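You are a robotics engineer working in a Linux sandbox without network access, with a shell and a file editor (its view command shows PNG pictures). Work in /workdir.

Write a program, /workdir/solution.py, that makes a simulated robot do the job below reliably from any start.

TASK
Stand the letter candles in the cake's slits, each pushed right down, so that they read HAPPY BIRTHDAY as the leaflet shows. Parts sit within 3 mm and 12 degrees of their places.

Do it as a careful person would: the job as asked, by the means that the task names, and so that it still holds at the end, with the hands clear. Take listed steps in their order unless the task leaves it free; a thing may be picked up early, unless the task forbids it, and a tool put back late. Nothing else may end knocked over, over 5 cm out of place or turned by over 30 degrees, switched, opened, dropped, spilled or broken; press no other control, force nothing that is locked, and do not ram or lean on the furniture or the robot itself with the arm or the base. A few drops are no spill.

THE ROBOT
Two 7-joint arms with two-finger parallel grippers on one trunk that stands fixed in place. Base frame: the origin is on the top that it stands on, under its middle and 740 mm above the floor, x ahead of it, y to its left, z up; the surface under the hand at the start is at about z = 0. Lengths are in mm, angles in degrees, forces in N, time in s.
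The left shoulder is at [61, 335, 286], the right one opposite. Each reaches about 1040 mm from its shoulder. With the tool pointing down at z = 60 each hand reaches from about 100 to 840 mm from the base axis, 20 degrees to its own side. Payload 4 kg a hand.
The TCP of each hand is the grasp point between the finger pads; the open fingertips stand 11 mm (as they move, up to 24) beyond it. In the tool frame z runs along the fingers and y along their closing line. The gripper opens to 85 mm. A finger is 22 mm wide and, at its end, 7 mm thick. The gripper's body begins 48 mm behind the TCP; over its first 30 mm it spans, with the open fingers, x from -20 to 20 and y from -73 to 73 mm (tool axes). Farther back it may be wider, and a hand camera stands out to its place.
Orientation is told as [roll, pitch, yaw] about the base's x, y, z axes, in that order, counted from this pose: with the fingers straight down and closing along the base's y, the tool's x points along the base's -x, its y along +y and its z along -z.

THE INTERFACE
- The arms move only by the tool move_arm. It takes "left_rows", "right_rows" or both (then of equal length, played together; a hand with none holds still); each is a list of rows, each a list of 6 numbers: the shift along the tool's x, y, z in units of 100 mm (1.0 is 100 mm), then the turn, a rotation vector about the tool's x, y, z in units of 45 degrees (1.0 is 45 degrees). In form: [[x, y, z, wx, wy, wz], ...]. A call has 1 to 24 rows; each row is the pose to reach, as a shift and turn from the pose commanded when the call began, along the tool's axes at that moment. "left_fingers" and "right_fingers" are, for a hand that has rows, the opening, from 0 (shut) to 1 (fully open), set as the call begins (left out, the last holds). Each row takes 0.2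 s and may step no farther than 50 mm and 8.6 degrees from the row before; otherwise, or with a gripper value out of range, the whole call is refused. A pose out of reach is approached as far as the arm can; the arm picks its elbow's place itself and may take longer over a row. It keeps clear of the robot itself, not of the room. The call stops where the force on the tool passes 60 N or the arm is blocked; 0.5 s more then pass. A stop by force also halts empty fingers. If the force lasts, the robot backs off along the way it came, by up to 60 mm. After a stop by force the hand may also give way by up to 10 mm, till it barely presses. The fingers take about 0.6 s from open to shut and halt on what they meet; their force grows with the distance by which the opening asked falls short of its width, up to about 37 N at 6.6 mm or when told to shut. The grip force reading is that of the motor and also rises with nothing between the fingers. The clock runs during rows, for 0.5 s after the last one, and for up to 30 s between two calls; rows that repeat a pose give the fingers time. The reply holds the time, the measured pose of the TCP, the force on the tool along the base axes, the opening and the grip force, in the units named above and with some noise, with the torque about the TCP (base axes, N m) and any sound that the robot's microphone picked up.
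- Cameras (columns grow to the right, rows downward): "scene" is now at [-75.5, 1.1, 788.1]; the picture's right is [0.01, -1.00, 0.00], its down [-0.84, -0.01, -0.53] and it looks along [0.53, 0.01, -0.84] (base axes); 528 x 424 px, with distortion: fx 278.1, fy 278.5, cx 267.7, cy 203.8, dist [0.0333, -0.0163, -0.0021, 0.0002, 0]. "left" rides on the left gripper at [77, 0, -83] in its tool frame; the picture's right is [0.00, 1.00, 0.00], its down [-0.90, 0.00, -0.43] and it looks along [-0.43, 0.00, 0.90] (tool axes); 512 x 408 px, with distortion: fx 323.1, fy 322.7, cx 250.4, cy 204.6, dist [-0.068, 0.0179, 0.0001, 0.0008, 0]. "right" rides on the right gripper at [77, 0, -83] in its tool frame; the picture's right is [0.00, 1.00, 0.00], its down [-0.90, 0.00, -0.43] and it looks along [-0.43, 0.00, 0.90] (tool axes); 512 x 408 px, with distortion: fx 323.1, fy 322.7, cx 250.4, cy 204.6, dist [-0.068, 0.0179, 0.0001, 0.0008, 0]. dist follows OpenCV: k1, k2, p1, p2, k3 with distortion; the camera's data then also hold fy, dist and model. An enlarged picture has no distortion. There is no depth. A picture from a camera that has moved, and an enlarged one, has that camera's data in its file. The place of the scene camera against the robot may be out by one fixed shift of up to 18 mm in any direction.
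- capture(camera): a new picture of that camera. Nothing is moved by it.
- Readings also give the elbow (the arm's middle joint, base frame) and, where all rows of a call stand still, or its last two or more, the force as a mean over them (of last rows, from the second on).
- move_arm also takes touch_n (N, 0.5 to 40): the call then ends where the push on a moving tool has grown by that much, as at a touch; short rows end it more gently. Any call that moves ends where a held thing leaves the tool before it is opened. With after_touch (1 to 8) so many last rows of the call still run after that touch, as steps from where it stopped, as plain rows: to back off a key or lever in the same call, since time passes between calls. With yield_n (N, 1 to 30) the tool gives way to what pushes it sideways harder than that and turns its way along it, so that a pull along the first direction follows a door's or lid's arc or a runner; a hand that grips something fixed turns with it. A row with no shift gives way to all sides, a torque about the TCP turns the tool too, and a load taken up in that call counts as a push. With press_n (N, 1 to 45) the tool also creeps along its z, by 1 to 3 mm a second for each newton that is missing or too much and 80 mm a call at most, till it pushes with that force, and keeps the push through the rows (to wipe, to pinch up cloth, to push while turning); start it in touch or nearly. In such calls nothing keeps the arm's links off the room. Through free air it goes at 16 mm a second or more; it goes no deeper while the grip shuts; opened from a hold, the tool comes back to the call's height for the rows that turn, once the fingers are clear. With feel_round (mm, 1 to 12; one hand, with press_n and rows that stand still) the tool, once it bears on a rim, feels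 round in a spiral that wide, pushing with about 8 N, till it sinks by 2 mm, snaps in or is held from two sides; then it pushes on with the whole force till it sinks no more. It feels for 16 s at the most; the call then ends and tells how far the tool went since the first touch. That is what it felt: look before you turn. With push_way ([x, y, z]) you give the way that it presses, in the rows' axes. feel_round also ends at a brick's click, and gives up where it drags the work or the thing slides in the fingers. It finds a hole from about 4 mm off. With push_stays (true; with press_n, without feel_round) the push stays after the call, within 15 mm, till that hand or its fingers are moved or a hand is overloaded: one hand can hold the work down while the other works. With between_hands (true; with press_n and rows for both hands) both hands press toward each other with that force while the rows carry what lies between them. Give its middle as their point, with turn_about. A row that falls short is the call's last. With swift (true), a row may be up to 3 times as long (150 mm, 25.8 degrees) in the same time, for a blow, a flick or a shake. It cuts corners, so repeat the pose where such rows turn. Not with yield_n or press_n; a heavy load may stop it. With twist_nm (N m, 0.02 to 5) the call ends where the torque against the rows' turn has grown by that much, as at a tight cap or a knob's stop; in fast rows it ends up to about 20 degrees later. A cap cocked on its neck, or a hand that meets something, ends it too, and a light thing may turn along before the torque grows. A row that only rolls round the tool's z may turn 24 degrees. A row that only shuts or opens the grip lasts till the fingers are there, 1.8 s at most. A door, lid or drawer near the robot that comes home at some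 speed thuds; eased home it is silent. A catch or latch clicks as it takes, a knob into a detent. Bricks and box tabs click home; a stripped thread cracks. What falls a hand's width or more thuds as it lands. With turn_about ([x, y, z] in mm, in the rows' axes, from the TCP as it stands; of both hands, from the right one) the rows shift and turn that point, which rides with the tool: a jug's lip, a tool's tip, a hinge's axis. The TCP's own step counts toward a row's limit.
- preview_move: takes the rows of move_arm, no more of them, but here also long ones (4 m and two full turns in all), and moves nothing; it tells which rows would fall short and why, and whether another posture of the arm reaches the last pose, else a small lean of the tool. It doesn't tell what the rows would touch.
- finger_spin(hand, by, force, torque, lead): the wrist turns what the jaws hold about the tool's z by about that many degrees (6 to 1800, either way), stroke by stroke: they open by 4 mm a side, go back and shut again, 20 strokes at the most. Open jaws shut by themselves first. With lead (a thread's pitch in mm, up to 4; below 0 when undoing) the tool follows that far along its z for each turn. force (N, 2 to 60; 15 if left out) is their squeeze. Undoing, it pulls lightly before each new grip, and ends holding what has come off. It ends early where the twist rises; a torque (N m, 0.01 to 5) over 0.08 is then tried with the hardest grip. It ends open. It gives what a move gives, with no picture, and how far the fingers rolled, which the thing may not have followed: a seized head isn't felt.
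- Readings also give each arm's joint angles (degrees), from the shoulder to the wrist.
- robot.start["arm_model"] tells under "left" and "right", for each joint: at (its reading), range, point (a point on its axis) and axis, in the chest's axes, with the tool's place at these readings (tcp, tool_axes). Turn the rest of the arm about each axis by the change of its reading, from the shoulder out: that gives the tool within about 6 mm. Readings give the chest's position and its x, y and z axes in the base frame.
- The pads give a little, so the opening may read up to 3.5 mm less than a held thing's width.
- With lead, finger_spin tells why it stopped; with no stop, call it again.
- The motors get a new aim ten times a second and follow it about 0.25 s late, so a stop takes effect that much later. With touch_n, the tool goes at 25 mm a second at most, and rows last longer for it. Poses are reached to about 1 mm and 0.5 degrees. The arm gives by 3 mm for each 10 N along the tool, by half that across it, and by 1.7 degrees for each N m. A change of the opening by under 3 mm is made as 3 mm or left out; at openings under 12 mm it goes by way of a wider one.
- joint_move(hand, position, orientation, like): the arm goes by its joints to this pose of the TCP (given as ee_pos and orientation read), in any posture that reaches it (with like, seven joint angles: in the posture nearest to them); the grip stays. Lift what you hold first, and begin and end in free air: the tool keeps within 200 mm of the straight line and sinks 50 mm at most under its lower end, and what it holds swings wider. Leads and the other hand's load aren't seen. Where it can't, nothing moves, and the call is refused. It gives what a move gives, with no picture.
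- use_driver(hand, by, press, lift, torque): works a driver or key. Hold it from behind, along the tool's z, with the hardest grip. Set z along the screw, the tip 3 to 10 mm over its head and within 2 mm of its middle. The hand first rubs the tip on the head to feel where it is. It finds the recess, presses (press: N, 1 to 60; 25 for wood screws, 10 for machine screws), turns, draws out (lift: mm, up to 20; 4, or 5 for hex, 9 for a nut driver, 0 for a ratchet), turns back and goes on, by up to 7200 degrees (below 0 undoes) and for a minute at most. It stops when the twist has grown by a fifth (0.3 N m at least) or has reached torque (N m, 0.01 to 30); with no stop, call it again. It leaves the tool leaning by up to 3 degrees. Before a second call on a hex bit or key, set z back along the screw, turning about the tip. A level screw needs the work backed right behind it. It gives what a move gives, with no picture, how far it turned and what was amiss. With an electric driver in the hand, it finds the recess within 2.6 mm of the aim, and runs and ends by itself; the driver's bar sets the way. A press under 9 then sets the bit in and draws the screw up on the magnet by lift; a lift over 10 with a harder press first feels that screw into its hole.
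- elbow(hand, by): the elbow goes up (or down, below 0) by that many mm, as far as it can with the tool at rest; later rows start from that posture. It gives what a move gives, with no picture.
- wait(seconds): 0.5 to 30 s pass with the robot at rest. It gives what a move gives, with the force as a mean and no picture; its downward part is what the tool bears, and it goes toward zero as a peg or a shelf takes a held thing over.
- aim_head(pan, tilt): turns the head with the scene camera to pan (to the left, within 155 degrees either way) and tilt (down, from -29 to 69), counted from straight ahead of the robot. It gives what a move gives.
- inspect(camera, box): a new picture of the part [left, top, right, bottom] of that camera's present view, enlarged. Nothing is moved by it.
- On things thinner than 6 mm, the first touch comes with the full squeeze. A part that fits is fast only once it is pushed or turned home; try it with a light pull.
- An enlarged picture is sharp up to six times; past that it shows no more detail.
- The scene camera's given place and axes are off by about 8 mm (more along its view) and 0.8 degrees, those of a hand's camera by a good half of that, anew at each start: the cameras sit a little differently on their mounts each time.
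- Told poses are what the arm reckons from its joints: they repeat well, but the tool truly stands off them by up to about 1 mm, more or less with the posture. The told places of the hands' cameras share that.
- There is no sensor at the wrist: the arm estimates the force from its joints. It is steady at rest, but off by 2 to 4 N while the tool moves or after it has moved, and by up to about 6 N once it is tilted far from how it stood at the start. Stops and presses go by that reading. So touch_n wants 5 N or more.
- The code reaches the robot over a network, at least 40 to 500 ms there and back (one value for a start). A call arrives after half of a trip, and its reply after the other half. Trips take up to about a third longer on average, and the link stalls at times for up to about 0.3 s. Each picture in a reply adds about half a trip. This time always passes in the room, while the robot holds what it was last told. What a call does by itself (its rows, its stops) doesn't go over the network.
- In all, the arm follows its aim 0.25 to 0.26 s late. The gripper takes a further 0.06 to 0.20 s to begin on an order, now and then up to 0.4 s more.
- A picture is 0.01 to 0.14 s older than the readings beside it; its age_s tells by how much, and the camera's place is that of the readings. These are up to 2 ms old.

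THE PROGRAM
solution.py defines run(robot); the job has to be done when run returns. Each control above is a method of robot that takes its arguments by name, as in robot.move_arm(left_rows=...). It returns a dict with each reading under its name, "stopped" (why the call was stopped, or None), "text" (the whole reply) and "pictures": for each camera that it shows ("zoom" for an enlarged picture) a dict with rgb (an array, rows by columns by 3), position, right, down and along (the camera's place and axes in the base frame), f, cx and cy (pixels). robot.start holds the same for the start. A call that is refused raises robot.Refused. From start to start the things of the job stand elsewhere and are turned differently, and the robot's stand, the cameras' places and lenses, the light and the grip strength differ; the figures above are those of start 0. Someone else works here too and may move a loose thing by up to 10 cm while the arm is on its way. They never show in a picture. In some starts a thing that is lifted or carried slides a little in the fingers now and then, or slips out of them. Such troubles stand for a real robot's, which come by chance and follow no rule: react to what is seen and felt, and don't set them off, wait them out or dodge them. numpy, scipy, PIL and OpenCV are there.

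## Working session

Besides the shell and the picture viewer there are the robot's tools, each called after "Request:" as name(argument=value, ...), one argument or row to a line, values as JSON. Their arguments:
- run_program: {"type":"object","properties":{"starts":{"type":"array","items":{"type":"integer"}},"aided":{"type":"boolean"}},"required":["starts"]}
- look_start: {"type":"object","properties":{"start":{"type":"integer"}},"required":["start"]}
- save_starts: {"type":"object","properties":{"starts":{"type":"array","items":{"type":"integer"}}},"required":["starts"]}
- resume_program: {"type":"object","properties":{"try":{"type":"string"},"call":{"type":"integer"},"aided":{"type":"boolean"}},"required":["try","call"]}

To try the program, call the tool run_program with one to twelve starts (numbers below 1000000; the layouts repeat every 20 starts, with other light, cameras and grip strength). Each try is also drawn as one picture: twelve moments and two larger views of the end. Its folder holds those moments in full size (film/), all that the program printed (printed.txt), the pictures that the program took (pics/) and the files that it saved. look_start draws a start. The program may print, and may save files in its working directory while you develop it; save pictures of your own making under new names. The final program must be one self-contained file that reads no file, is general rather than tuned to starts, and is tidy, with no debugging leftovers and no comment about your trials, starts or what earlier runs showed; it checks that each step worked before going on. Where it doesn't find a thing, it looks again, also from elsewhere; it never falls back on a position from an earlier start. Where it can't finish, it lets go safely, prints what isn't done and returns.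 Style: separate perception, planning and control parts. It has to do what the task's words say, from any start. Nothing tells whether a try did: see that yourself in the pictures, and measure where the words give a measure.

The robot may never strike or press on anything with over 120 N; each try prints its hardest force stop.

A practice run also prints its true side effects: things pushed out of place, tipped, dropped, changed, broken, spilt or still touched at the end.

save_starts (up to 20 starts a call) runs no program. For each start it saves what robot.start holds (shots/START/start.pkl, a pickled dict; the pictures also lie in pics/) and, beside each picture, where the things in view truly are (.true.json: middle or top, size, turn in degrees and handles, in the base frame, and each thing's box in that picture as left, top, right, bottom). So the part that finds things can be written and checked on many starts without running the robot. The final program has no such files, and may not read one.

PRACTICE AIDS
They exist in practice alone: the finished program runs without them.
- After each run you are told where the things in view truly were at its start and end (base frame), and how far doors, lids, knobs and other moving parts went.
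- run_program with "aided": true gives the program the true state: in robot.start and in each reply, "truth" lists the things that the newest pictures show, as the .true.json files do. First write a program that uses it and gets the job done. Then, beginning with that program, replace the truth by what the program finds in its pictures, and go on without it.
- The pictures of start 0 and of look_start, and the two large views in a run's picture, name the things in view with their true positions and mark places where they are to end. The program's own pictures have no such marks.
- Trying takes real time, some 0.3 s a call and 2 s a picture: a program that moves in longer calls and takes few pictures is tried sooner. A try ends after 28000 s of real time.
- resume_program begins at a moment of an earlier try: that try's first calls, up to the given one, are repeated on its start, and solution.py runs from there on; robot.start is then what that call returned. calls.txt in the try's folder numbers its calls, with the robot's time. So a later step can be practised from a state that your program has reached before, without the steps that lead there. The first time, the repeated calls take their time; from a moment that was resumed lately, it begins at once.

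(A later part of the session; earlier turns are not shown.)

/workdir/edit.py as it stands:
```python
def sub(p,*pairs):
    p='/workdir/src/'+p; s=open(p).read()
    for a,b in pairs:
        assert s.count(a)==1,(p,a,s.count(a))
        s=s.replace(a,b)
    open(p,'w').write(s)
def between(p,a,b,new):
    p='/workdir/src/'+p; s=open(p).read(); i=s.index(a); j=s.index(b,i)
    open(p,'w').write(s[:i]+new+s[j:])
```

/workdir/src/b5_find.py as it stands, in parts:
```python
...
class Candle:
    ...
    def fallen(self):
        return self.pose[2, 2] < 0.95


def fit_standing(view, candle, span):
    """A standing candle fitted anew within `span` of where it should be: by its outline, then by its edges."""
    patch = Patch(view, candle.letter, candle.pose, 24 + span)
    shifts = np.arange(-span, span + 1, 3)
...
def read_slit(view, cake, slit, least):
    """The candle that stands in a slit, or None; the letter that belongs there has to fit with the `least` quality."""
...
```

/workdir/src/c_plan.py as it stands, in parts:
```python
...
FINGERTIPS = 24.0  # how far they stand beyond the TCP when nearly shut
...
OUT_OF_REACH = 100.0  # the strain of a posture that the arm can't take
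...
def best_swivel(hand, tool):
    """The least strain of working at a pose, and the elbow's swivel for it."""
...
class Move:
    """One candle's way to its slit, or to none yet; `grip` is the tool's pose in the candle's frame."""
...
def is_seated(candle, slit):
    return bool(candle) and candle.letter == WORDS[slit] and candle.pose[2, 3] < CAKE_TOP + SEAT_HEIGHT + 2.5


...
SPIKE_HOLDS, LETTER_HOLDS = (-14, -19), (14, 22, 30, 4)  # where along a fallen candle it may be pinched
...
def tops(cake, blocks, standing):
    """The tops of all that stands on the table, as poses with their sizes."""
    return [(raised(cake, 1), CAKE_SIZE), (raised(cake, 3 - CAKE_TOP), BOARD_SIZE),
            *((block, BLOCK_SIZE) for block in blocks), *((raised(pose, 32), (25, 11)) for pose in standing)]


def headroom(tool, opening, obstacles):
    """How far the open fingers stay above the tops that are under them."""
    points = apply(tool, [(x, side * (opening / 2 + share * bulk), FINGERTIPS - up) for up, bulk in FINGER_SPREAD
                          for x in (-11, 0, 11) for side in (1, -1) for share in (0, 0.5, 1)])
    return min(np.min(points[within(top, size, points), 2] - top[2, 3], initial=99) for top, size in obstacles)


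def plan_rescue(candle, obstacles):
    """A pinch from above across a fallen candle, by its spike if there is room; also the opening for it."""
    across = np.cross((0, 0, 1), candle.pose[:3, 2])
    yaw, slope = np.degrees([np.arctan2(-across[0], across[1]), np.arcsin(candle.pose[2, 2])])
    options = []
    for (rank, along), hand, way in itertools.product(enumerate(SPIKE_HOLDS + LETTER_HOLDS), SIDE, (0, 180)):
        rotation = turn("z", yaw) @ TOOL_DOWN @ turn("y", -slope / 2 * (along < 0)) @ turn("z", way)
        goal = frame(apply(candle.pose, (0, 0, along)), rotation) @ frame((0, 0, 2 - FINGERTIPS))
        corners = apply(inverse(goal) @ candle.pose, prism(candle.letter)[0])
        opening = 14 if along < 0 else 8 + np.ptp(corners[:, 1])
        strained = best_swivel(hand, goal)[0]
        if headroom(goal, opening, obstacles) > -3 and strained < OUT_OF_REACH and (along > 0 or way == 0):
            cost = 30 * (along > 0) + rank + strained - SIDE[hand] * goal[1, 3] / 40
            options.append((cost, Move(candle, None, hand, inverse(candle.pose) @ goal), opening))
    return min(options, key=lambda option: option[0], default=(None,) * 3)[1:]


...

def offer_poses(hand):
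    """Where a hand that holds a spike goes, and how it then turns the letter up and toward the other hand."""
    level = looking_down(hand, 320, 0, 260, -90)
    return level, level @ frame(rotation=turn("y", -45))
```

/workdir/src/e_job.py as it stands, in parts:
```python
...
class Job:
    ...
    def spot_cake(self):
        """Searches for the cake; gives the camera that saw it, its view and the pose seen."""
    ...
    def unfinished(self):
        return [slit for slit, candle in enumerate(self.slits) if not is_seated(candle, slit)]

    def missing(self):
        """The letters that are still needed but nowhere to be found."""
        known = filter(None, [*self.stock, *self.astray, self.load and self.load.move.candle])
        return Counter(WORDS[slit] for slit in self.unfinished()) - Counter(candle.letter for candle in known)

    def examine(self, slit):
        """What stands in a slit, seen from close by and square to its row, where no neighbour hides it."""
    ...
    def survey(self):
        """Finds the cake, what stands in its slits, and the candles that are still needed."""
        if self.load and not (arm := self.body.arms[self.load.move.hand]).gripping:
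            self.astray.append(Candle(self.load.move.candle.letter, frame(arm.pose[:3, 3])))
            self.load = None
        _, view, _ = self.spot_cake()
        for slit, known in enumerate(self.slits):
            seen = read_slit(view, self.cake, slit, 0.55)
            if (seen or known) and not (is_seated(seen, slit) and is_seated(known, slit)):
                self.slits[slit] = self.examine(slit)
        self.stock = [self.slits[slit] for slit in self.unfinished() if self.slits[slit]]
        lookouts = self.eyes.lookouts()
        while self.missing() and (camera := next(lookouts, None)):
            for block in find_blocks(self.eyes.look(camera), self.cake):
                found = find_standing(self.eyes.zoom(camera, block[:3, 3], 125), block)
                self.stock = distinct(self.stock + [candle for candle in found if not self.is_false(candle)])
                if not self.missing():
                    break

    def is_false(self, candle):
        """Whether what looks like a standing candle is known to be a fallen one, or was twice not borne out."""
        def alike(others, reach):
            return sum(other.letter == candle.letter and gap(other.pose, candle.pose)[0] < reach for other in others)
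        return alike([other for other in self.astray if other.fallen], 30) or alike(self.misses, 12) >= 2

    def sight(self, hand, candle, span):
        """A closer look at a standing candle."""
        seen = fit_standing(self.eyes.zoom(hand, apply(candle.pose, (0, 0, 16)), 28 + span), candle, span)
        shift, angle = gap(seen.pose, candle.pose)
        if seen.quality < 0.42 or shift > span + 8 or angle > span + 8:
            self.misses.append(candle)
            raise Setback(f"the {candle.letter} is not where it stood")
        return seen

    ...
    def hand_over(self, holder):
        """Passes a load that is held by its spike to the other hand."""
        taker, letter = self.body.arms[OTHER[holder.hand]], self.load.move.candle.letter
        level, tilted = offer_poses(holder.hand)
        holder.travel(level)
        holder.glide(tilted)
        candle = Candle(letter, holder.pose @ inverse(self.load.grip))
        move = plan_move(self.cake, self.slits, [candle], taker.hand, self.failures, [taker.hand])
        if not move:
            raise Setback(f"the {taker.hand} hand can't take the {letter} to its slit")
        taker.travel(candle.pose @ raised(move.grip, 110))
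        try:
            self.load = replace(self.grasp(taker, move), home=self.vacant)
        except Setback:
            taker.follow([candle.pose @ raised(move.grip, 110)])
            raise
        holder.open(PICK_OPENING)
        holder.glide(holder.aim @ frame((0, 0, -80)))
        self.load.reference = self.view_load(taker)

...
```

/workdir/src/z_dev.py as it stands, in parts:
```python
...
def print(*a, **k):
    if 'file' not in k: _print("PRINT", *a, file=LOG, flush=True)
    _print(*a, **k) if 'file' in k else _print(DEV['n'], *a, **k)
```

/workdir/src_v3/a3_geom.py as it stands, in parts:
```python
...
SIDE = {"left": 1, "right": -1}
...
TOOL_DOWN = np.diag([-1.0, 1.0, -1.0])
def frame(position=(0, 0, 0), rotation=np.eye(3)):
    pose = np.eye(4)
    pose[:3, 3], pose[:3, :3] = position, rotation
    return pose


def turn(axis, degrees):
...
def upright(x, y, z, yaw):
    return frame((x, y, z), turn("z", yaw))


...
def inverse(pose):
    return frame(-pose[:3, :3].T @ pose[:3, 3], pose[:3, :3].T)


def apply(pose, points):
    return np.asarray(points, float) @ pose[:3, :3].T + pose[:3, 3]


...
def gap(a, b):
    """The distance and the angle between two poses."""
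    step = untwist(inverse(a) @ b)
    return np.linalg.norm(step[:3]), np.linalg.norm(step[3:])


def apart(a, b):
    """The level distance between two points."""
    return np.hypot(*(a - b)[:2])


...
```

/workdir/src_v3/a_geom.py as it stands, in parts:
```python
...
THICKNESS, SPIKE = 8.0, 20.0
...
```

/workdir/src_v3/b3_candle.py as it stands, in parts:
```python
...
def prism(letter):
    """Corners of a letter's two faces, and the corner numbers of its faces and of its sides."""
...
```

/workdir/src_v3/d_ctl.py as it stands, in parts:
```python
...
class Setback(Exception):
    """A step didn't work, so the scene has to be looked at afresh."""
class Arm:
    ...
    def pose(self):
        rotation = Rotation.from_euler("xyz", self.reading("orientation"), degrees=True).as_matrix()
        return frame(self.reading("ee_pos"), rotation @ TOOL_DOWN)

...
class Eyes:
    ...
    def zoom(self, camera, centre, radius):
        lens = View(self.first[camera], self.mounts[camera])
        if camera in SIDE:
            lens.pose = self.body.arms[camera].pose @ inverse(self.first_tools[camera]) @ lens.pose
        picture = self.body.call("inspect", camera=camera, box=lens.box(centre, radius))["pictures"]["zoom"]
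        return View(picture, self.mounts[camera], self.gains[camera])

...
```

```bash
cd /workdir && awk '/letting go of H/{f=1} f' runs/021_start8/log.txt | grep -v joint_move | cut -c1-190 | head -130
```

```text
PRINT dev: letting go of H [228.3 -52.1  59.5]
396 move_arm right t=714.7 [227.5, -52.1, 179.0] [0.0, 14.9, -89.9] J[43, 6, -7, 130, -16, 33, 53] F[0.5, 0.2, 1.7] g=26.0 
397 move_arm right t=715.8 [227.5, -52.1, 179.0] [0.0, 14.9, -89.9] J[43, 6, -7, 130, -16, 33, 53] F[0.4, 0.2, 1.7] g=0.0 
PRINT Looking again: the candle is not in the fingers.
   @401 find_cake (256.2,-72.5,62.9 y-72.6) [ 8  7 11 11 19  8 10  7 16 24  8 24 24]
   @401 find_cake (256.7,-71.8,66.6 y105.5) [1 1 2 5 0 0 2 2 2 1 0 0 0]
   @401 read_slit 0 survey H q=0.82 h=-0.0
   @401 read_slit 1 survey A q=0.92 h=0.0
   @401 read_slit 2 survey P q=0.92 h=0.5
   @401 read_slit 3 survey P q=0.91 h=0.0
   @401 read_slit 4 survey Y q=0.92 h=0.2
   @401 read_slit 5 survey B q=0.93 h=0.2
   @401 read_slit 6 survey I q=0.91 h=0.7
   @401 read_slit 7 survey R q=0.93 h=0.5
   @401 read_slit 8 survey T q=0.93 h=0.2
   @401 read_slit 10 survey D q=0.89 h=0.7
   @402 find_blocks (244.1,224.8,27.8 y-88.0) (225.2,-380.2,27.8 y-88.0)
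   @403 find_standing A0.93(207.3,205.2,27.8 y-88.0)
   @404 find_standing Y0.94(187.8,-367.8,27.8 y-88.0)
   @407 fallen_spots H [] true [([269.0, -6.0, 70.0], 0, -72.0), ([230.0, -39.0, 75.0], 90, 61.0)]
   @407 fallen_spots H [[240.0, -27.0, 70.0]] true [([269.0, -6.0, 70.0], 0, -72.0), ([230.0, -39.0, 75.0], 90, 61.0)]
   @407 fallen_spots H [] true [([269.0, -6.0, 70.0], 0, -72.0), ([230.0, -39.0, 75.0], 90, 61.0)]
410 move_arm right t=736.4 [220.4, -27.2, 179.6] [-0.1, -10.0, -0.2] J[70, 12, -1, 120, 14, 45, 100] F[-1.2, -0.2, 2.1] g=0.0 
413 move_arm right t=742.8 [242.8, -8.3, 180.1] [0.1, -9.9, -100.2] J[62, 24, -2, 103, 4, 63, 15] F[0.3, -0.5, 1.7] g=0.0 
416 move_arm right t=748.7 [257.6, -33.8, 179.9] [0.0, -9.9, 159.8] J[48, 18, 0, 112, -11, 54, -61] F[0.5, -1.1, 2.9] g=0.0 
   @417 fit_fallen H q=0.90 centre [231.2 -36.4  73.5] up [ 0.5  0.9 -0. ] true [([269.0, -6.0, 70.0], 0, -72.0), ([230.0, -39.0, 75.0], 90, 61.0)]
   @420 find_blocks (244.1,224.8,27.8 y-88.0) (225.2,-380.2,27.8 y-88.0) (464.9,26.1,27.8 y-136.0)
   @420 plan_rescue ('right', array([-2., -0., 22.])) 16.035931884356884
423 move_arm right t=769.7 [239.3, -23.3, 140.4] [-0.1, 0.2, -121.8] J[58, 20, -2, 118, 1, 42, -2] F[1.3, 0.4, 0.8] g=16.1 
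424 move_arm right t=775.0 [239.6, -23.3, 109.4] [-0.1, 0.2, -121.8] J[58, 24, -2, 120, 1, 36, -2] F[1.0, -2.0, 2.3] g=16.1 
425 move_arm right t=777.8 [239.6, -23.0, 95.2] [-0.1, 0.2, -121.8] J[58, 25, -2, 121, 2, 34, -3] F[-0.5, 1.1, 3.8] g=16.1 
426 move_arm right t=778.8 [239.6, -22.9, 95.1] [0.1, -0.3, -121.8] J[58, 26, -2, 120, 2, 34, -3] F[0.2, 1.5, 2.8] g=8.1 
   @426 plan_lay_down (245.7,179.8,38.4 y116.5) up [-0.  1. -0.]
427 move_arm right t=780.2 [239.6, -23.5, 180.4] [0.1, -0.3, -121.8] J[57, 16, -3, 114, 1, 51, -2] F[0.6, -0.8, 0.8] g=8.1 
429 move_arm right t=784.4 [244.2, 201.2, 94.9] [0.1, -0.2, -88.2] J[70, 46, -1, 78, 1, 56, 20] F[0.1, -0.3, 1.9] g=8.1 
430 move_arm right t=789.8 [245.0, 201.6, 63.9] [0.1, -0.2, -88.2] J[70, 48, -1, 79, 2, 53, 20] F[1.8, -0.7, 1.8] g=8.1 
431 move_arm right t=791.0 [244.9, 202.0, 60.2] [0.1, -0.2, -88.2] J[70, 49, -1, 79, 2, 52, 20] F[0.4, 0.6, 3.2] g=8.1 
432 move_arm right t=792.1 [244.9, 202.0, 60.2] [0.1, -0.2, -88.2] J[70, 49, -1, 79, 2, 52, 20] F[0.4, 0.6, 3.2] g=22.1 
433 move_arm right t=793.3 [245.1, 202.2, 97.9] [0.1, -0.2, -88.2] J[70, 46, -2, 78, 2, 57, 20] F[1.8, 0.2, 1.5] g=22.1 
434 move_arm right t=794.4 [245.1, 202.1, 180.8] [0.2, -0.2, -88.2] J[70, 40, -1, 71, 1, 68, 20] F[0.7, -2.0, 3.1] g=22.1 
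   @439 find_cake (256.1,-72.5,62.9 y-72.6) [ 8  7 11 11 19  8 10  7 10  8  8 24 24]
   @439 find_cake (252.5,-74.5,60.2 y107.4) [3 2 3 2 2 0 2 4 2 0 1 1 0]
   @439 read_slit 0 survey H q=0.83 h=-0.0
   @439 read_slit 1 survey A q=0.92 h=0.0
   @439 read_slit 2 survey P q=0.92 h=0.5
   @439 read_slit 3 survey P q=0.92 h=0.0
   @439 read_slit 4 survey Y q=0.92 h=0.2
   @439 read_slit 5 survey B q=0.93 h=0.2
   @439 read_slit 6 survey I q=0.91 h=0.7
   @439 read_slit 7 survey R q=0.93 h=0.2
442 move_arm left t=814.3 [186.3, -78.9, 180.0] [0.1, -20.0, 17.3] J[85, 27, -2, 100, 24, 60, 62] F[0.7, 0.8, 0.8] g=22.1 
   @444 read_slit 10 survey D q=0.94 h=0.7
   @447 find_blocks (244.1,224.8,27.8 y-88.0) (225.2,-380.2,27.8 y-88.0)
   @448 find_standing A0.95(207.1,205.0,27.8 y-88.0) H0.70(241.0,194.8,27.8 y-88.0)
   @449 find_standing Y0.95(187.9,-367.8,27.8 y-88.0)
   @451 find_blocks (252.0,229.1,27.8 y-88.0)
   @452 find_standing A0.80(207.7,205.5,27.8 y-88.0) H0.68(247.2,197.5,27.8 y-88.0)
   @454 find_blocks (251.7,223.2,27.8 y-92.0) (235.1,-314.0,27.8 y-152.0)
   @455 find_standing A0.89(207.0,205.4,27.8 y-92.0) H0.72(246.2,193.9,27.8 y-92.0)
   @458 find_blocks (247.4,244.9,27.8 y-88.0)
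   @462 find_blocks (231.7,-385.4,27.8 y-84.0)
   @463 find_standing Y0.94(186.4,-367.7,27.8 y-84.0)
   @465 find_blocks (251.7,223.2,27.8 y-92.0) (235.5,-297.7,27.8 y-160.0)
   @466 find_standing A0.90(206.8,205.2,27.8 y-92.0) H0.73(245.9,193.8,27.8 y-92.0)
   @469 find_blocks (227.7,-385.9,27.8 y-84.0)
   @470 find_standing Y0.93(187.6,-368.0,27.8 y-84.0)
   @474 fallen_spots H [] true [([269.0, -6.0, 70.0], 0, -72.0), ([245.0, 183.0, 39.0], 90, 92.0)]
   @474 fallen_spots H [[253.0, 201.0, 18.0]] true [([269.0, -6.0, 70.0], 0, -72.0), ([245.0, 183.0, 39.0], 90, 92.0)]
   @474 fallen_spots H [[253.0, 202.0, 18.0]] true [([269.0, -6.0, 70.0], 0, -72.0), ([245.0, 183.0, 39.0], 90, 92.0)]
476 move_arm left t=884.1 [231.3, 183.0, 180.2] [0.0, -10.1, 40.1] J[32, 1, -22, 134, 14, 47, 76] F[1.2, 1.1, -0.7] g=22.1 
479 move_arm left t=889.7 [275.5, 182.9, 180.0] [0.0, -10.0, 139.9] J[32, 12, -4, 121, 2, 57, 3] F[0.7, -2.0, 0.4] g=22.1 
482 move_arm left t=895.3 [267.4, 226.2, 179.7] [0.0, -10.0, -119.9] J[19, 2, 6, 133, -13, 49, -64] F[1.5, -2.0, -0.5] g=22.1 
   @483 fit_fallen H q=0.88 centre [244.4 185.6  38.2] up [-0.  1. -0.] true [([269.0, -6.0, 70.0], 0, -72.0), ([245.0, 183.0, 39.0], 90, 92.0)]
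   @485 find_blocks (244.1,224.8,27.8 y-88.0) (225.2,-380.2,27.8 y-88.0)
   @485 plan_rescue ('left', array([ -2.,  -0., -14.])) 14
487 move_arm left t=914.8 [244.8, 165.2, 105.1] [0.3, -0.1, 92.0] J[32, 15, -11, 138, 6, 28, 40] F[-0.1, -1.7, -0.7] g=14.0 
488 move_arm left t=920.1 [245.0, 166.0, 74.6] [0.2, -0.1, 92.0] J[34, 21, -9, 140, 9, 20, 37] F[0.5, -1.3, -0.7] g=14.0 
489 move_arm left t=922.9 [244.9, 165.2, 60.5] [-0.2, -0.1, 91.5] J[36, 23, -7, 142, 11, 16, 36] F[-0.6, -0.5, -1.0] g=14.0 
490 move_arm left t=924.1 [244.7, 165.3, 60.4] [-0.2, 0.5, 91.5] J[35, 23, -7, 142, 10, 15, 36] F[0.9, -1.7, 0.6] g=2.3 
   @490 plan_lay_down (245.7,179.8,38.4 y154.6) up [-0.  1. -0.]
491 move_arm left t=925.7 [244.9, 165.3, 179.7] [-0.1, 0.0, 91.5] J[27, 3, -15, 131, 1, 46, 46] F[0.2, -1.0, -0.8] g=2.3 
493 move_arm left t=938.4 [320.1, -0.4, 259.8] [0.1, -44.9, -90.2] J[7, 9, -18, 126, -63, 43, -67] F[-3.2, -0.1, -1.0] g=2.3 
   @493 plan_move ===== 9 H right side 1 lean -0
   @495 fit_standing H q=0.92 (320.5,-25.6,254.7 y90.5) moved [ 0.8 -0.6  0.5]
496 move_arm right t=943.3 [320.3, -75.5, 304.9] [0.3, 44.7, -89.5] J[1, 1, -7, 124, -53, 61, 112] F[-2.0, 0.0, 1.5] g=26.0 
   @497 fit_standing H q=0.91 (320.3,-25.1,255.2 y89.8) moved [ 0.6  0.2 -0.5]
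498 move_arm right t=945.8 [320.4, -47.3, 278.2] [-0.4, 44.7, -90.2] J[4, 5, -10, 126, -58, 53, 114] F[-1.6, 0.0, 2.6] g=26.0 
499 move_arm right t=946.8 [320.6, -47.3, 278.2] [-0.4, 44.7, -90.2] J[4, 5, -10, 126, -58, 53, 114] F[-1.3, 0.1, 2.8] g=8.1 
500 move_arm left t=948.0 [319.9, -0.5, 259.8] [0.1, -44.9, -90.3] J[7, 9, -18, 126, -63, 43, -67] F[-3.5, 0.1, -1.3] g=26.0 
501 move_arm left t=949.4 [319.9, 56.8, 316.7] [-0.1, -44.9, -89.9] J[0, 1, -12, 122, -53, 60, -72] F[-1.8, -0.6, -1.0] g=26.0 
   @506 refine_cake (256.5,-72.2,62.5 y-72.7) moved [-0.3  0.2 -0.1] [ 8  7 14 15 15  0  1  0 11  9  4 24 24]
PRINT Looking again: the slit for the H is not where it was.
   @509 find_cake (256.2,-72.5,62.9 y-72.6) [ 8  7 11 11 19  8 11  7 10  9  8 24 24]
   @509 find_cake (252.5,-74.3,60.7 y107.2) [3 1 2 1 1 0 2 4 2 1 1 1 0]
   @509 read_slit 0 survey H q=0.83 h=-0.0
   @509 read_slit 1 survey A q=0.92 h=0.0
   @509 read_slit 2 survey P q=0.92 h=0.5
   @509 read_slit 3 survey P q=0.92 h=0.0
   @509 read_slit 4 survey Y q=0.92 h=0.2
   @509 read_slit 5 survey B q=0.93 h=0.2
   @509 read_slit 6 survey I q=0.91 h=0.7
   @509 read_slit 7 survey R q=0.92 h=0.0
   @509 read_slit 10 survey D q=0.94 h=0.7
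   @510 find_blocks (244.1,224.8,27.8 y-88.0) (225.2,-380.2,27.8 y-88.0)
   @511 find_standing A0.94(207.0,205.0,27.8 y-88.0)
   @512 find_standing Y0.95(187.9,-367.9,27.8 y-88.0)
   @514 find_blocks (252.0,229.1,27.8 y-88.0)
   @515 find_standing A0.81(207.5,205.4,27.8 y-88.0)
   @517 find_blocks (251.7,223.2,27.8 y-92.0) (204.3,-335.3,27.8 y-4.0)
   @518 find_standing A0.90(207.2,205.3,27.8 y-92.0)
   @521 find_blocks (250.4,240.0,27.8 y-84.0)
   @525 find_blocks (233.5,-388.0,27.8 y-88.0)
   @526 find_standing Y0.94(186.5,-367.9,27.8 y-88.0)
   @528 find_blocks (251.7,223.2,27.8 y-92.0) (231.8,-299.1,27.8 y-160.0)
   @529 find_standing A0.91(206.8,204.7,27.8 y-92.0)
   @532 find_blocks (227.7,-385.9,27.8 y-84.0)
   @533 find_standing Y0.93(187.6,-367.9,27.8 y-84.0)
   @535 refine_cake (256.5,-72.1,62.5 y-72.7) moved [-0.3  0.2 -0.1] [ 9  7 14 15 15  0  2  0 11  9  4 24 24]
PRINT Looking again: the slit for the H is not where it was.
   @538 find_cake (256.2,-72.5,62.9 y-72.6) [ 8  7 11 11 19  8 11  7 10  9  8 24 24]
   @538 find_cake (252.2,-74.3,61.2 y107.2) [3 2 1 2 2 0 2 4 2 0 1 1 0]
   @538 read_slit 0 survey H q=0.82 h=-0.0
   @538 read_slit 1 survey A q=0.92 h=0.0
   @538 read_slit 2 survey P q=0.92 h=0.5
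   @538 read_slit 3 survey P q=0.92 h=0.0
   @538 read_slit 4 survey Y q=0.92 h=0.2
   @538 read_slit 5 survey B q=0.93 h=0.2
   @538 read_slit 6 survey I q=0.91 h=0.7
   @538 read_slit 7 survey R q=0.92 h=0.0
   @538 read_slit 10 survey D q=0.94 h=0.7
```

View /workdir/runs/021_start8/film.png

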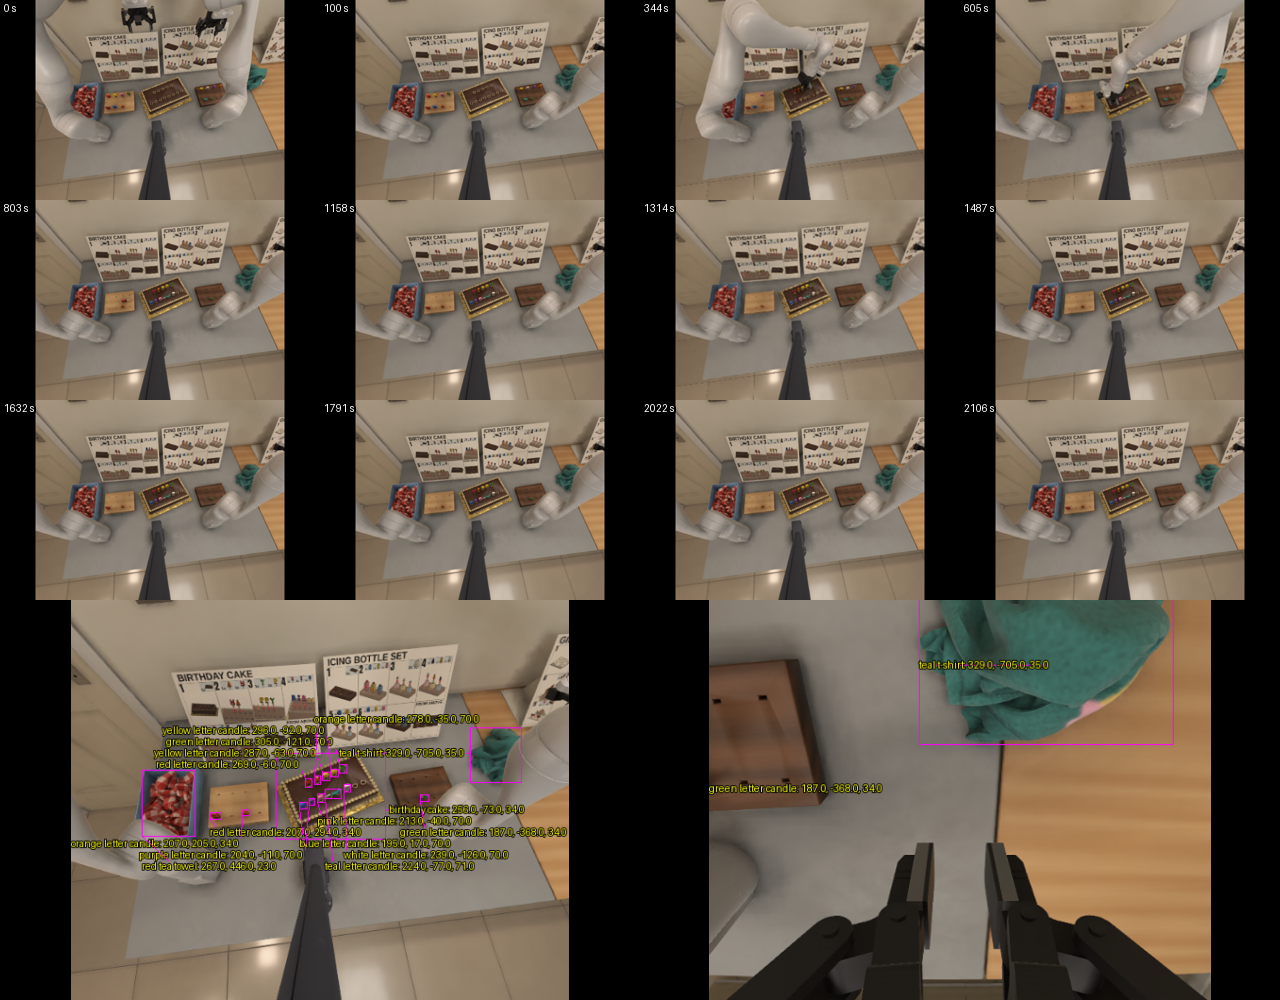

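```bash
cd /workdir && grep "PRINT\|fit_fallen\|plan_rescue\|plan_lay\|fit_standing T\|find_standing.* T" runs/021_start5/log.txt | cut -c1-210; grep "fit_fallen A\|plan_rescue" runs/021_start11/log.txt | cut -c1-200; ls runs/021_start5/*zoom_from* | tr '\n' ' '
```

```text
   @46 find_standing T0.96(179.3,-224.3,27.8 y-80.0) I0.95(274.1,-296.1,27.8 y-80.0) P0.95(258.4,-210.0,27.8 y-80.0) Y0.94(187.4,-267.4,27.8 y-80.0) D0.93(266.0,-253.2,27.8 y-80.0) A0.92(282.5,-339.5,27.8 y-80.
PRINT dev: letting go of P [250.7 163.4  50.5]
PRINT Looking again: the candle is not in the fingers.
   @152 find_standing T0.96(179.0,-223.8,27.8 y-80.0) D0.95(265.6,-252.9,27.8 y-80.0) I0.95(273.8,-296.0,27.8 y-80.0) Y0.94(187.0,-267.0,27.8 y-80.0)
   @165 fit_fallen P q=0.36 centre [257.9 212.4  23.2] up [-0. -0. -1.] true [([258.0, 212.0, 26.0], 180, 78.0), ([236.0, 28.0, 70.0], 0, 104.0)]
   @174 fit_fallen P q=0.60 centre [264.3 196.5  -2.5] up [ 0.4 -0.1  0.9] true [([258.0, 212.0, 26.0], 180, 78.0), ([236.0, 28.0, 70.0], 0, 104.0)]
   @176 plan_rescue None None
PRINT Looking again: there is no room to take the fallen P.
   @180 find_standing T0.96(179.0,-223.8,27.8 y-80.0) I0.95(273.8,-296.0,27.8 y-80.0) Y0.95(187.1,-267.1,27.8 y-80.0) D0.94(265.6,-252.9,27.8 y-80.0)
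   @193 fit_fallen P q=0.38 centre [257.8 212.2  23.2] up [-0.  0. -1.] true [([258.0, 212.0, 26.0], 180, 78.0), ([236.0, 28.0, 70.0], 0, 104.0)]
   @203 fit_fallen P q=0.34 centre [258.  212.   23.3] up [-0.  0. -1.] true [([258.0, 212.0, 26.0], 180, 78.0), ([236.0, 28.0, 70.0], 0, 104.0)]
   @212 fit_fallen P q=0.55 centre [270.6 198.7  -1.8] up [-0.7 -0.3  0.6] true [([258.0, 212.0, 26.0], 180, 78.0), ([236.0, 28.0, 70.0], 0, 104.0)]
   @221 fit_fallen P q=0.67 centre [250.  188.2  20.9] up [-0.3  0.1 -0.9] true [([258.0, 212.0, 26.0], 180, 78.0), ([236.0, 28.0, 70.0], 0, 104.0)]
   @223 plan_rescue None None
PRINT Looking again: there is no room to take the fallen P.
   @227 find_standing T0.96(179.2,-223.8,27.8 y-80.0) D0.95(265.6,-252.9,27.8 y-80.0) I0.95(273.8,-296.0,27.8 y-80.0) Y0.94(187.0,-267.0,27.8 y-80.0)
   @240 fit_fallen P q=0.45 centre [258.  212.3  23.5] up [-0. -0. -1.] true [([258.0, 212.0, 26.0], 180, 78.0), ([236.0, 28.0, 70.0], 0, 104.0)]
   @249 fit_fallen P q=0.49 centre [258.4 212.1  23.6] up [-0.  0. -1.] true [([258.0, 212.0, 26.0], 180, 78.0), ([236.0, 28.0, 70.0], 0, 104.0)]
   @259 fit_fallen P q=0.34 centre [258.1 212.2  22.8] up [-0.  0. -1.] true [([258.0, 212.0, 26.0], 180, 78.0), ([236.0, 28.0, 70.0], 0, 104.0)]
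   @268 fit_fallen P q=0.53 centre [245.9 189.7  16.4] up [-0.6 -0.2 -0.8] true [([258.0, 212.0, 26.0], 180, 78.0), ([236.0, 28.0, 70.0], 0, 104.0)]
   @279 fit_fallen P q=0.63 centre [170.1 170.1  23.2] up [-0. -0. -1.] true [([258.0, 212.0, 26.0], 180, 78.0), ([236.0, 28.0, 70.0], 0, 104.0)]
   @282 plan_rescue None None
PRINT Looking again: there is no room to take the fallen P.
   @286 find_standing T0.96(179.0,-223.8,27.8 y-80.0) Y0.95(187.1,-267.0,27.8 y-80.0) D0.95(265.6,-252.9,27.8 y-80.0) I0.95(273.8,-296.0,27.8 y-80.0)
   @300 fit_fallen P q=0.17 centre [159.4  94.7   9.7] up [-0.1  0.3 -0.9] true [([258.0, 212.0, 26.0], 180, 78.0), ([236.0, 28.0, 70.0], 0, 104.0)]
   @309 fit_fallen P q=0.52 centre [258.  212.4  23.6] up [-0. -0. -1.] true [([258.0, 212.0, 26.0], 180, 78.0), ([236.0, 28.0, 70.0], 0, 104.0)]
   @318 fit_fallen P q=0.31 centre [178.5  36.    4.3] up [-0.1 -0.1 -1. ] true [([258.0, 212.0, 26.0], 180, 78.0), ([236.0, 28.0, 70.0], 0, 104.0)]
   @328 fit_fallen P q=0.35 centre [258.2 212.   23.4] up [-0.  0. -1.] true [([258.0, 212.0, 26.0], 180, 78.0), ([236.0, 28.0, 70.0], 0, 104.0)]
   @341 fit_fallen P q=0.27 centre [330.7 165.   18.9] up [ 0.2 -0.5 -0.9] true [([258.0, 212.0, 26.0], 180, 78.0), ([236.0, 28.0, 70.0], 0, 104.0)]
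   @350 fit_fallen P q=0.45 centre [333.9 154.2  16.7] up [ 0.1 -0.3 -0.9] true [([258.0, 212.0, 26.0], 180, 78.0), ([236.0, 28.0, 70.0], 0, 104.0)]
PRINT dev: letting go of I [ 289.8 -199.    40.8]
PRINT Looking again: the candle is not in the fingers.
   @406 find_standing T0.96(178.9,-223.6,27.8 y-80.0) D0.95(265.5,-252.7,27.8 y-80.0) Y0.94(187.0,-266.8,27.8 y-80.0)
   @415 find_standing D0.91(265.8,-253.7,27.8 y-80.0) Y0.91(187.3,-267.9,27.8 y-80.0) T0.90(179.1,-224.7,27.8 y-80.0)
   @423 find_standing Y0.96(188.2,-267.4,27.8 y-80.0) D0.91(266.5,-252.7,27.8 y-80.0) T0.56(180.4,-224.0,27.8 y-80.0)
   @427 find_standing Y0.93(187.6,-266.3,27.8 y-80.0) T0.92(179.6,-223.0,27.8 y-80.0) D0.90(266.1,-252.1,27.8 y-80.0)
   @446 fit_fallen I q=0.90 centre [ 318.2 -194.3    3.2] up [ 1.   0.2 -0. ] true [([316.0, -195.0, 4.0], 90, -79.0)]
   @448 plan_rescue ('right', array([ -0.,  -2., -14.])) 14
   @453 plan_lay_down (246.2,279.9,32.2 y2.0) up [ 0. -1. -0.]
PRINT dev: block belief moved 19 -3
PRINT Looking again: the B is not where it stood.
   @494 find_standing T0.96(178.5,-223.8,27.8 y-80.0) Y0.95(186.8,-267.0,27.8 y-80.0) D0.94(265.3,-252.4,27.8 y-80.0)
   @503 find_standing D0.92(265.5,-253.5,27.8 y-80.0) Y0.91(187.1,-267.6,27.8 y-80.0) T0.89(179.0,-224.6,27.8 y-80.0)
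   @515 find_standing Y0.91(187.4,-266.7,27.8 y-84.0) T0.90(179.5,-223.2,27.8 y-84.0) D0.87(265.7,-252.3,27.8 y-84.0)
PRINT dev: cake belief moved 15 5
PRINT Looking again: the slit for the B is not where it was.
   @540 find_standing T0.96(178.6,-223.8,27.8 y-80.0) Y0.95(186.8,-267.0,27.8 y-80.0) D0.94(265.3,-252.4,27.8 y-80.0)
   @549 find_standing D0.93(265.3,-253.6,27.8 y-80.0) Y0.91(186.8,-268.0,27.8 y-80.0) T0.90(178.7,-225.0,27.8 y-80.0)
   @557 find_standing D0.92(266.3,-252.7,27.8 y-80.0) T0.89(179.7,-223.8,27.8 y-80.0) Y0.56(190.1,-267.6,27.8 y-80.0)
   @561 find_standing Y0.93(187.6,-266.5,27.8 y-80.0) T0.92(179.6,-223.5,27.8 y-80.0) D0.91(266.0,-252.4,27.8 y-80.0)
PRINT dev: cake belief moved 61 -4
PRINT Looking again: the slit for the D is not where it was.
   @598 find_standing T0.96(177.9,-223.6,27.8 y-80.0) Y0.95(186.3,-266.8,27.8 y-80.0)
   @607 find_standing Y0.91(186.4,-268.0,27.8 y-80.0) T0.90(178.0,-224.7,27.8 y-80.0)
   @615 find_standing T0.88(179.1,-223.5,27.8 y-80.0) Y0.52(189.6,-266.7,27.8 y-80.0)
   @619 find_standing Y0.91(187.3,-266.3,27.8 y-84.0) T0.90(178.7,-223.1,27.8 y-84.0)
   @641 fit_standing T q=0.94 (179.2,-224.0,27.8 y-79.0) moved [0.6 1.2 1. ]
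   @643 fit_standing T q=0.98 (178.8,-223.8,27.8 y-79.0) moved [-0.3 -0.3  0. ]
PRINT dev: letting go of T [261.9 -53.2  51.9]
PRINT Looking again: the candle is not in the fingers.
   @696 fit_fallen T q=0.88 centre [235.  -59.2  68.9] up [-1.  -0.   0.2] true [([237.0, -60.0, 69.0], 80, -89.0)]
   @699 plan_rescue ('right', array([-0.1, -2. , 13.7])) 29.29991262158687
   @705 plan_lay_down (246.2,279.9,31.5 y2.4) up [ 0.  -1.   0.2]
   @721 find_standing A0.93(208.6,305.2,27.8 y-88.0) H0.87(208.8,393.4,27.8 y-88.0) T0.61(238.5,251.1,27.8 y-88.0)
   @733 find_standing A0.90(209.0,304.7,27.8 y88.0) H0.81(209.0,393.1,27.8 y88.0) T0.51(250.8,258.0,27.8 y88.0) D0.50(248.4,287.7,27.8 y88.0)
   @760 fit_fallen T q=0.68 centre [247.  272.3  31.6] up [ 0. -1. -0.] true [([247.0, 274.0, 32.0], 90, 2.0)]
   @762 plan_rescue ('right', array([-0.,  2., 14.])) 29.05650545844756
   @769 plan_lay_down (246.2,279.9,32.5 y-178.0) up [ 0. -1. -0.]
   @785 find_standing A0.93(208.6,305.4,27.8 y-88.0) H0.87(208.8,393.4,27.8 y-88.0) T0.61(237.9,253.2,27.8 y-88.0)
   @797 find_standing A0.90(209.1,304.9,27.8 y88.0) H0.81(208.9,393.6,27.8 y88.0) T0.51(250.3,259.6,27.8 y88.0) D0.50(248.4,289.6,27.8 y88.0)
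   @824 fit_fallen T q=0.69 centre [245.1 274.2  32.2] up [ 0. -1. -0.] true [([247.0, 276.0, 32.0], 90, 2.0)]
   @826 plan_rescue ('right', array([ 0.8, -1.8, 14.1])) 30.435421453453266
   @833 plan_lay_down (246.2,279.9,36.6 y2.8) up [ 0. -1. -0.]
   @849 find_standing A0.94(208.6,305.4,27.8 y-88.0) H0.87(208.8,393.5,27.8 y-88.0) T0.61(238.6,252.0,27.8 y-88.0)
   @861 find_standing A0.90(209.3,304.9,27.8 y88.0) H0.80(208.9,393.3,27.8 y88.0) D0.53(249.2,287.8,27.8 y88.0) T0.51(251.3,258.7,27.8 y88.0)
   @888 fit_fallen T q=0.69 centre [245.8 273.3  32.4] up [ 0.  -1.  -0.1] true [([247.0, 275.0, 32.0], 90, 2.0)]
   @890 plan_rescue ('right', array([ 0.8, -1.8, 14.1])) 30.437859430839605
   @897 plan_lay_down (246.2,279.9,37.7 y3.7) up [ 0.  -1.  -0.1]
   @913 find_standing A0.93(208.6,305.4,27.8 y-88.0) H0.87(208.8,393.5,27.8 y-88.0) T0.62(237.8,252.2,27.8 y-88.0)
   @925 find_standing A0.90(209.1,304.5,27.8 y88.0) H0.80(208.8,393.4,27.8 y88.0) T0.51(250.1,258.5,27.8 y88.0) D0.51(249.0,287.7,27.8 y88.0)
   @934 find_standing A0.90(210.2,305.2,27.8 y-84.0) T0.53(255.3,248.5,27.8 y-84.0)
   @942 fit_standing T q=0.46 (247.6,268.2,27.8 y-88.0) moved [-15.7  10.3   0. ]
PRINT Looking again: the T is not where it stood.
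   @950 find_standing A0.94(208.6,305.4,27.8 y-88.0) H0.87(208.8,393.5,27.8 y-88.0) T0.62(237.8,252.1,27.8 y-88.0)
   @962 find_standing A0.91(209.2,304.6,27.8 y88.0) H0.81(208.9,393.5,27.8 y88.0) T0.51(250.3,258.5,27.8 y88.0) D0.51(248.3,288.8,27.8 y88.0)
   @971 find_standing A0.90(210.1,305.1,27.8 y-84.0) T0.53(255.2,248.3,27.8 y-84.0)
   @979 fit_standing T q=0.48 (244.5,264.6,27.8 y-90.0) moved [-12.2   7.1  -2. ]
   @981 fit_standing T q=0.45 (244.8,270.5,27.8 y-88.0) moved [-5.9  0.2  2. ]
PRINT Looking again: the fingers didn't shut on the candle as they should.
   @991 find_standing A0.94(208.8,305.4,27.8 y-88.0) H0.87(209.0,393.4,27.8 y-88.0) T0.62(244.3,255.6,27.8 y-88.0)
   @1000 find_standing A0.94(209.8,303.4,27.8 y-88.0) T0.53(260.7,250.0,27.8 y-88.0)
   @1003 find_standing A0.93(209.2,304.4,27.8 y92.0) H0.82(209.2,392.6,27.8 y92.0) D0.53(256.0,291.6,27.8 y92.0) T0.51(256.2,261.8,27.8 y92.0)
   @1012 find_standing A0.90(210.0,305.7,27.8 y-84.0) T0.53(261.7,250.3,27.8 y-84.0)
PRINT dev: block belief moved 8 -1
   @1020 fit_standing T q=0.49 (257.1,255.7,27.8 y-84.5) moved [ -4.6 -12.5   0.5]
   @1022 fit_standing T q=0.48 (256.2,249.9,27.8 y-84.1) moved [ 5.8 -1.4  0.5]
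PRINT Looking again: the fingers didn't shut on the candle as they should.
   @1032 find_standing A0.94(208.8,305.4,27.8 y-88.0) H0.87(209.0,393.4,27.8 y-88.0) T0.62(244.3,255.4,27.8 y-88.0)
   @1044 find_standing A0.92(209.3,304.8,27.8 y92.0) H0.82(209.0,393.1,27.8 y92.0) D0.54(255.9,291.7,27.8 y92.0) T0.51(255.9,261.7,27.8 y92.0)
   @1140 find_standing T0.62(244.3,255.2,27.8 y-88.0)
   @1149 find_standing T0.52(260.8,249.0,27.8 y-88.0)
   @1152 find_standing D0.56(255.4,291.5,27.8 y92.0) T0.51(254.7,261.6,27.8 y92.0)
   @1169 fit_standing T q=0.45 (253.7,272.2,27.8 y-103.0) moved [-23.4  -6.3 -15. ]
PRINT Looking again: the T is not where it stood.
   @1177 find_standing T0.62(244.3,255.2,27.8 y-88.0)
   @1186 find_standing T0.53(260.9,248.8,27.8 y-88.0)
   @1189 find_standing D0.55(254.6,292.1,27.8 y92.0) T0.51(256.1,261.3,27.8 y92.0)
   @1206 fit_standing T q=0.48 (254.7,256.1,27.8 y-85.5) moved [-7.5 -5.9  2.5]
   @1208 fit_standing T q=0.47 (255.9,250.9,27.8 y-77.0) moved [5.3 0.7 8.5]
PRINT Looking again: the fingers didn't shut on the candle as they should.
   @1220 find_standing T0.63(244.4,255.2,27.8 y-88.0)
   @1229 find_standing T0.53(261.1,249.1,27.8 y-88.0)
   @1232 find_standing D0.54(255.4,291.1,27.8 y92.0) T0.51(254.3,261.7,27.8 y92.0)
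   @1249 fit_standing T q=0.52 (252.5,253.0,27.8 y-91.5) moved [-4.3 -8.4 -3.5]
   @1251 fit_standing T q=0.47 (254.3,249.1,27.8 y-90.0) moved [3.9 1.9 1.5]
PRINT Looking again: the fingers didn't shut on the candle as they should.
PRINT Not done: P (slit 4), T (slit 9).
   @87 plan_rescue ('left', array([  1.9,  -0. , -13.4])) 14
   @153 fit_fallen A q=0.86 centre [ 340.2 -411.3   31.3] up [ 0.4  0.9 -0. ] true [([258.0, 155.0, 34.0], 0, -90.0), ([341.0, -413.0, 32.0], 90, -25.0)]
   @155 plan_rescue None None
   @172 fit_fallen A q=0.82 centre [ 340.2 -411.    31.2] up [ 0.4  0.9 -0. ] true [([258.0, 155.0, 34.0], 0, -90.0), ([341.0, -413.0, 32.0], 90, -25.0)]
   @174 plan_rescue None None
   @191 fit_fallen A q=0.87 centre [ 340.3 -410.9   31.1] up [ 0.4  0.9 -0. ] true [([258.0, 155.0, 34.0], 0, -90.0), ([341.0, -413.0, 32.0], 90, -25.0)]
   @193 plan_rescue None None
   @210 fit_fallen A q=0.85 centre [ 340.3 -411.1   31.5] up [ 0.4  0.9 -0. ] true [([258.0, 155.0, 34.0], 0, -90.0), ([341.0, -413.0, 32.0], 90, -25.0)]
   @212 plan_rescue None None
   @467 plan_rescue ('left', array([  2.,   0., -14.])) 14
runs/021_start5/v159_zoom_from.pkl runs/021_start5/v162_zoom_from.pkl runs/021_start5/v165_zoom_from.pkl runs/021_start5/v168_zoom_from.pkl runs/021_start5/v171_zoom_from.pkl runs/021_start5/v174_zoom_from.pkl runs/021_start5/v187_zoom_from.pkl runs/021_start5/v190_zoom_from.pkl runs/021_start5/v193_zoom_from.pkl runs/021_start5/v197_zoom_from.pkl runs/021_start5/v200_zoom_from.pkl runs/021_start5/v203_zoom_from.pkl runs/021_start5/v206_zoom_from.pkl runs/021_start5/v209_zoom_from.pkl runs/021_start5/v212_zoom_from.pkl runs/021_start5/v215_zoom_from.pkl runs/021_start5/v218_zoom_from.pkl runs/021_start5/v221_zoom_from.pkl runs/021_start5/v234_zoom_from.pkl runs/021_start5/v237_zoom_from.pkl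 runs/021_start5/v240_zoom_from.pkl runs/021_start5/v243_zoom_from.pkl runs/021_start5/v246_zoom_from.pkl runs/021_start5/v249_zoom_from.pkl runs/021_start5/v253_zoom_from.pkl runs/021_start5/v256_zoom_from.pkl runs/021_start5/v259_zoom_from.pkl runs/021_start5/v262_zoom_from.pkl runs/021_start5/v265_zoom_from.pkl runs/021_start5/v268_zoom_from.pkl runs/021_start5/v273_zoom_from.pkl runs/021_start5/v276_zoom_from.pkl runs/021_start5/v279_zoom_from.pkl runs/021_start5/v294_zoom_from.pkl runs/021_start5/v297_zoom_from.pkl runs/021_start5/v300_zoom_from.pkl runs/021_start5/v303_zoom_from.pkl runs/021_start5/v306_zoom_from.pkl runs/021_start5/v309_zoom_from.pkl runs/021_start5/v312_zoom_from.pkl runs/021_start5/v315_zoom_from.pkl runs/021_start5/v318_zoom_from.pkl runs/021_start5/v322_zoom_from.pkl runs/021_start5/v325_zoom_from.pkl runs/021_start5/v328_zoom_from.pkl runs/021_start5/v335_zoom_from.pkl runs/021_start5/v338_zoom_from.pkl runs/021_start5/v341_zoom_from.pkl runs/021_start5/v344_zoom_from.pkl runs/021_start5/v347_zoom_from.pkl runs/021_start5/v350_zoom_from.pkl runs/021_start5/v440_zoom_from.pkl runs/021_start5/v443_zoom_from.pkl runs/021_start5/v446_zoom_from.pkl runs/021_start5/v690_zoom_from.pkl runs/021_start5/v693_zoom_from.pkl runs/021_start5/v696_zoom_from.pkl runs/021_start5/v754_zoom_from.pkl runs/021_start5/v757_zoom_from.pkl runs/021_start5/v760_zoom_from.pkl runs/021_start5/v818_zoom_from.pkl runs/021_start5/v821_zoom_from.pkl runs/021_start5/v824_zoom_from.pkl runs/021_start5/v882_zoom_from.pkl runs/021_start5/v885_zoom_from.pkl runs/021_start5/v888_zoom_from.pkl 
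```

```bash
cd /workdir && python - <<'E'
from edit import *
between('c_plan.py','def plan_rescue','def offer_poses','''def pinch_across(pose, along, way=0):
    """The tool's pose for a pinch from above across a fallen candle, that far along it."""
    across = np.cross((0, 0, 1), pose[:3, 2])
    yaw, slope = np.degrees([np.arctan2(-across[0], across[1]), np.arcsin(pose[2, 2])])
    rotation = turn("z", yaw) @ TOOL_DOWN @ turn("y", -slope / 2 * (along < 0)) @ turn("z", way)
    return frame(apply(pose, (0, 0, along)), rotation) @ frame((0, 0, 2 - FINGERTIPS))


def plan_rescue(candle, obstacles):
    """The move that lifts a fallen candle, by its spike if there is room; also the opening for it."""
    options = []
    for (rank, along), hand, way in itertools.product(enumerate(SPIKE_HOLDS + LETTER_HOLDS), SIDE, (0, 180)):
        goal = pinch_across(candle.pose, along, way)
        corners = apply(inverse(goal) @ candle.pose, prism(candle.letter)[0])
        opening = 14 if along < 0 else 8 + np.ptp(corners[:, 1])
        strained = best_swivel(hand, goal)[0]
        if headroom(goal, opening, obstacles) > -3 and strained < OUT_OF_REACH and (along > 0 or way == 0):
            cost = 30 * (along > 0) + rank + min(strained, 20) - SIDE[hand] * goal[1, 3] / 40
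            options.append((cost, Move(candle, None, hand, inverse(candle.pose) @ goal), opening))
    return min(options, key=lambda option: option[0], default=(None,) * 3)[1:]


def plan_lay_down(move, blocks):
    """A pose for a fallen candle, as it is tilted now, in a block's free lane and with its spike in easy reach."""
    def cost(pose):
        again = min(best_swivel(hand, pinch_across(pose, SPIKE_HOLDS[0]))[0] for hand in SIDE)
        return best_swivel(move.hand, pose @ move.grip)[0] + again
    candle = move.candle
    lowest = apply(candle.pose, [*prism(candle.letter)[0], (0, 0, -SPIKE)])[:, 2].min()
    heading = np.degrees(np.arctan2(candle.pose[1, 2], candle.pose[0, 2]))
    lying = frame((0, 0, candle.pose[2, 3] - lowest), turn("z", -heading) @ candle.pose[:3, :3])
    poses = [block @ upright(x, 0, 0, way) @ lying for block in blocks for x in (0, -45, 45) for way in (0, 180)]
    return min(poses, key=cost, default=candle.pose)


''')
sub('b5_find.py',('''        return self.pose[2, 2] < 0.95
''','''        return self.pose[2, 2] < 0.95

    @property
    def middle(self):
        return apply(self.pose, (0, 0, 16))
'''))
sub('e_job.py',
('''            return sum(other.letter == candle.letter and gap(other.pose, candle.pose)[0] < reach for other in others)
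''','''            return sum(other.letter == candle.letter and apart(other.middle, candle.middle) < reach for other in others)
'''),
('self.eyes.zoom(hand, apply(candle.pose, (0, 0, 16)), 28 + span)','self.eyes.zoom(hand, candle.middle, 28 + span)'),
('''        _, view, _ = self.spot_cake()
        for slit, known in enumerate(self.slits):
            seen = read_slit(view, self.cake, slit, 0.55)
            if (seen or known) and not (is_seated(seen, slit) and is_seated(known, slit)):
                self.slits[slit] = self.examine(slit)
        self.stock = [self.slits[slit] for slit in self.unfinished() if self.slits[slit]]
        lookouts = self.eyes.lookouts()
''','''        _, view, _ = self.spot_cake()
        before = self.standing()
        for slit, known in enumerate(self.slits):
            seen = read_slit(view, self.cake, slit, 0.55)
            if (seen or known) and not (is_seated(seen, slit) and is_seated(known, slit)):
                self.slits[slit] = self.examine(slit)
        self.take_stock()
        self.astray += [candle for candle in before if candle.letter in self.missing()
                        and all(apart(candle.middle, other.middle) > 15 for other in self.standing())]

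    def take_stock(self):
        """Looks, from as many places as it takes, for the standing candles that are still needed."""
        self.stock = [self.slits[slit] for slit in self.unfinished() if self.slits[slit]]
        lookouts = self.eyes.lookouts()
'''),
('''    def missing(self):
''','''    def standing(self):
        return list(dict.fromkeys(filter(None, self.slits + self.stock)))

    def missing(self):
'''),
('''        if not move:
            raise Setback(f"there is no room to take the fallen {candle.letter}")
''','''        if not move:
            print(f"There is no room yet to take the fallen {candle.letter}.")
            return
'''))
E
./build.sh z_dev z_lose && cat > t49.py <<'E'
from lib import *
T=Candle('T',frame((235-6.1*-1,-59.2,68),np.c_[(0,1,0),(0,0,-1),(-1,0,0)].astype(float)))
blocks=[upright(247,327,27.8,-88),upright(230,-285,27.8,-80)]
cake=upright(267,35,62.5,104)
for way in (0,180):
  for hand in SIDE:
    m=Move(T,None,hand,inverse(T.pose)@pinch_across(T.pose,14,way))
    p=plan_lay_down(m,blocks); r,o=plan_rescue(Candle('T',p),tops(cake,blocks,[]))
    print(hand,way,p[:3,3],p[:3,2],best_swivel(hand,p@m.grip),r.hand,apply(r.grip,(0,0,24)))
E
python t49.py
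```

```text
1531 solution.py
left 0 [ 222.19 -240.68   31.8 ] [-0.17  0.98  0.  ] (np.float64(1.4147932031176018), 0) left [ -0.   2. -14.]
right 0 [248.57 282.03  31.8 ] [ 0.03 -1.    0.  ] (np.float64(0.7056486247048319), 0) right [  0.   2. -14.]
left 180 [ 222.19 -240.68   31.8 ] [ 0.17 -0.98  0.  ] (np.float64(2.426202980054218), 0) left [  0.   2. -14.]
right 180 [248.57 282.03  31.8 ] [ 0.03 -1.    0.  ] (np.float64(2.174138232342622), -20) right [  0.   2. -14.]
```

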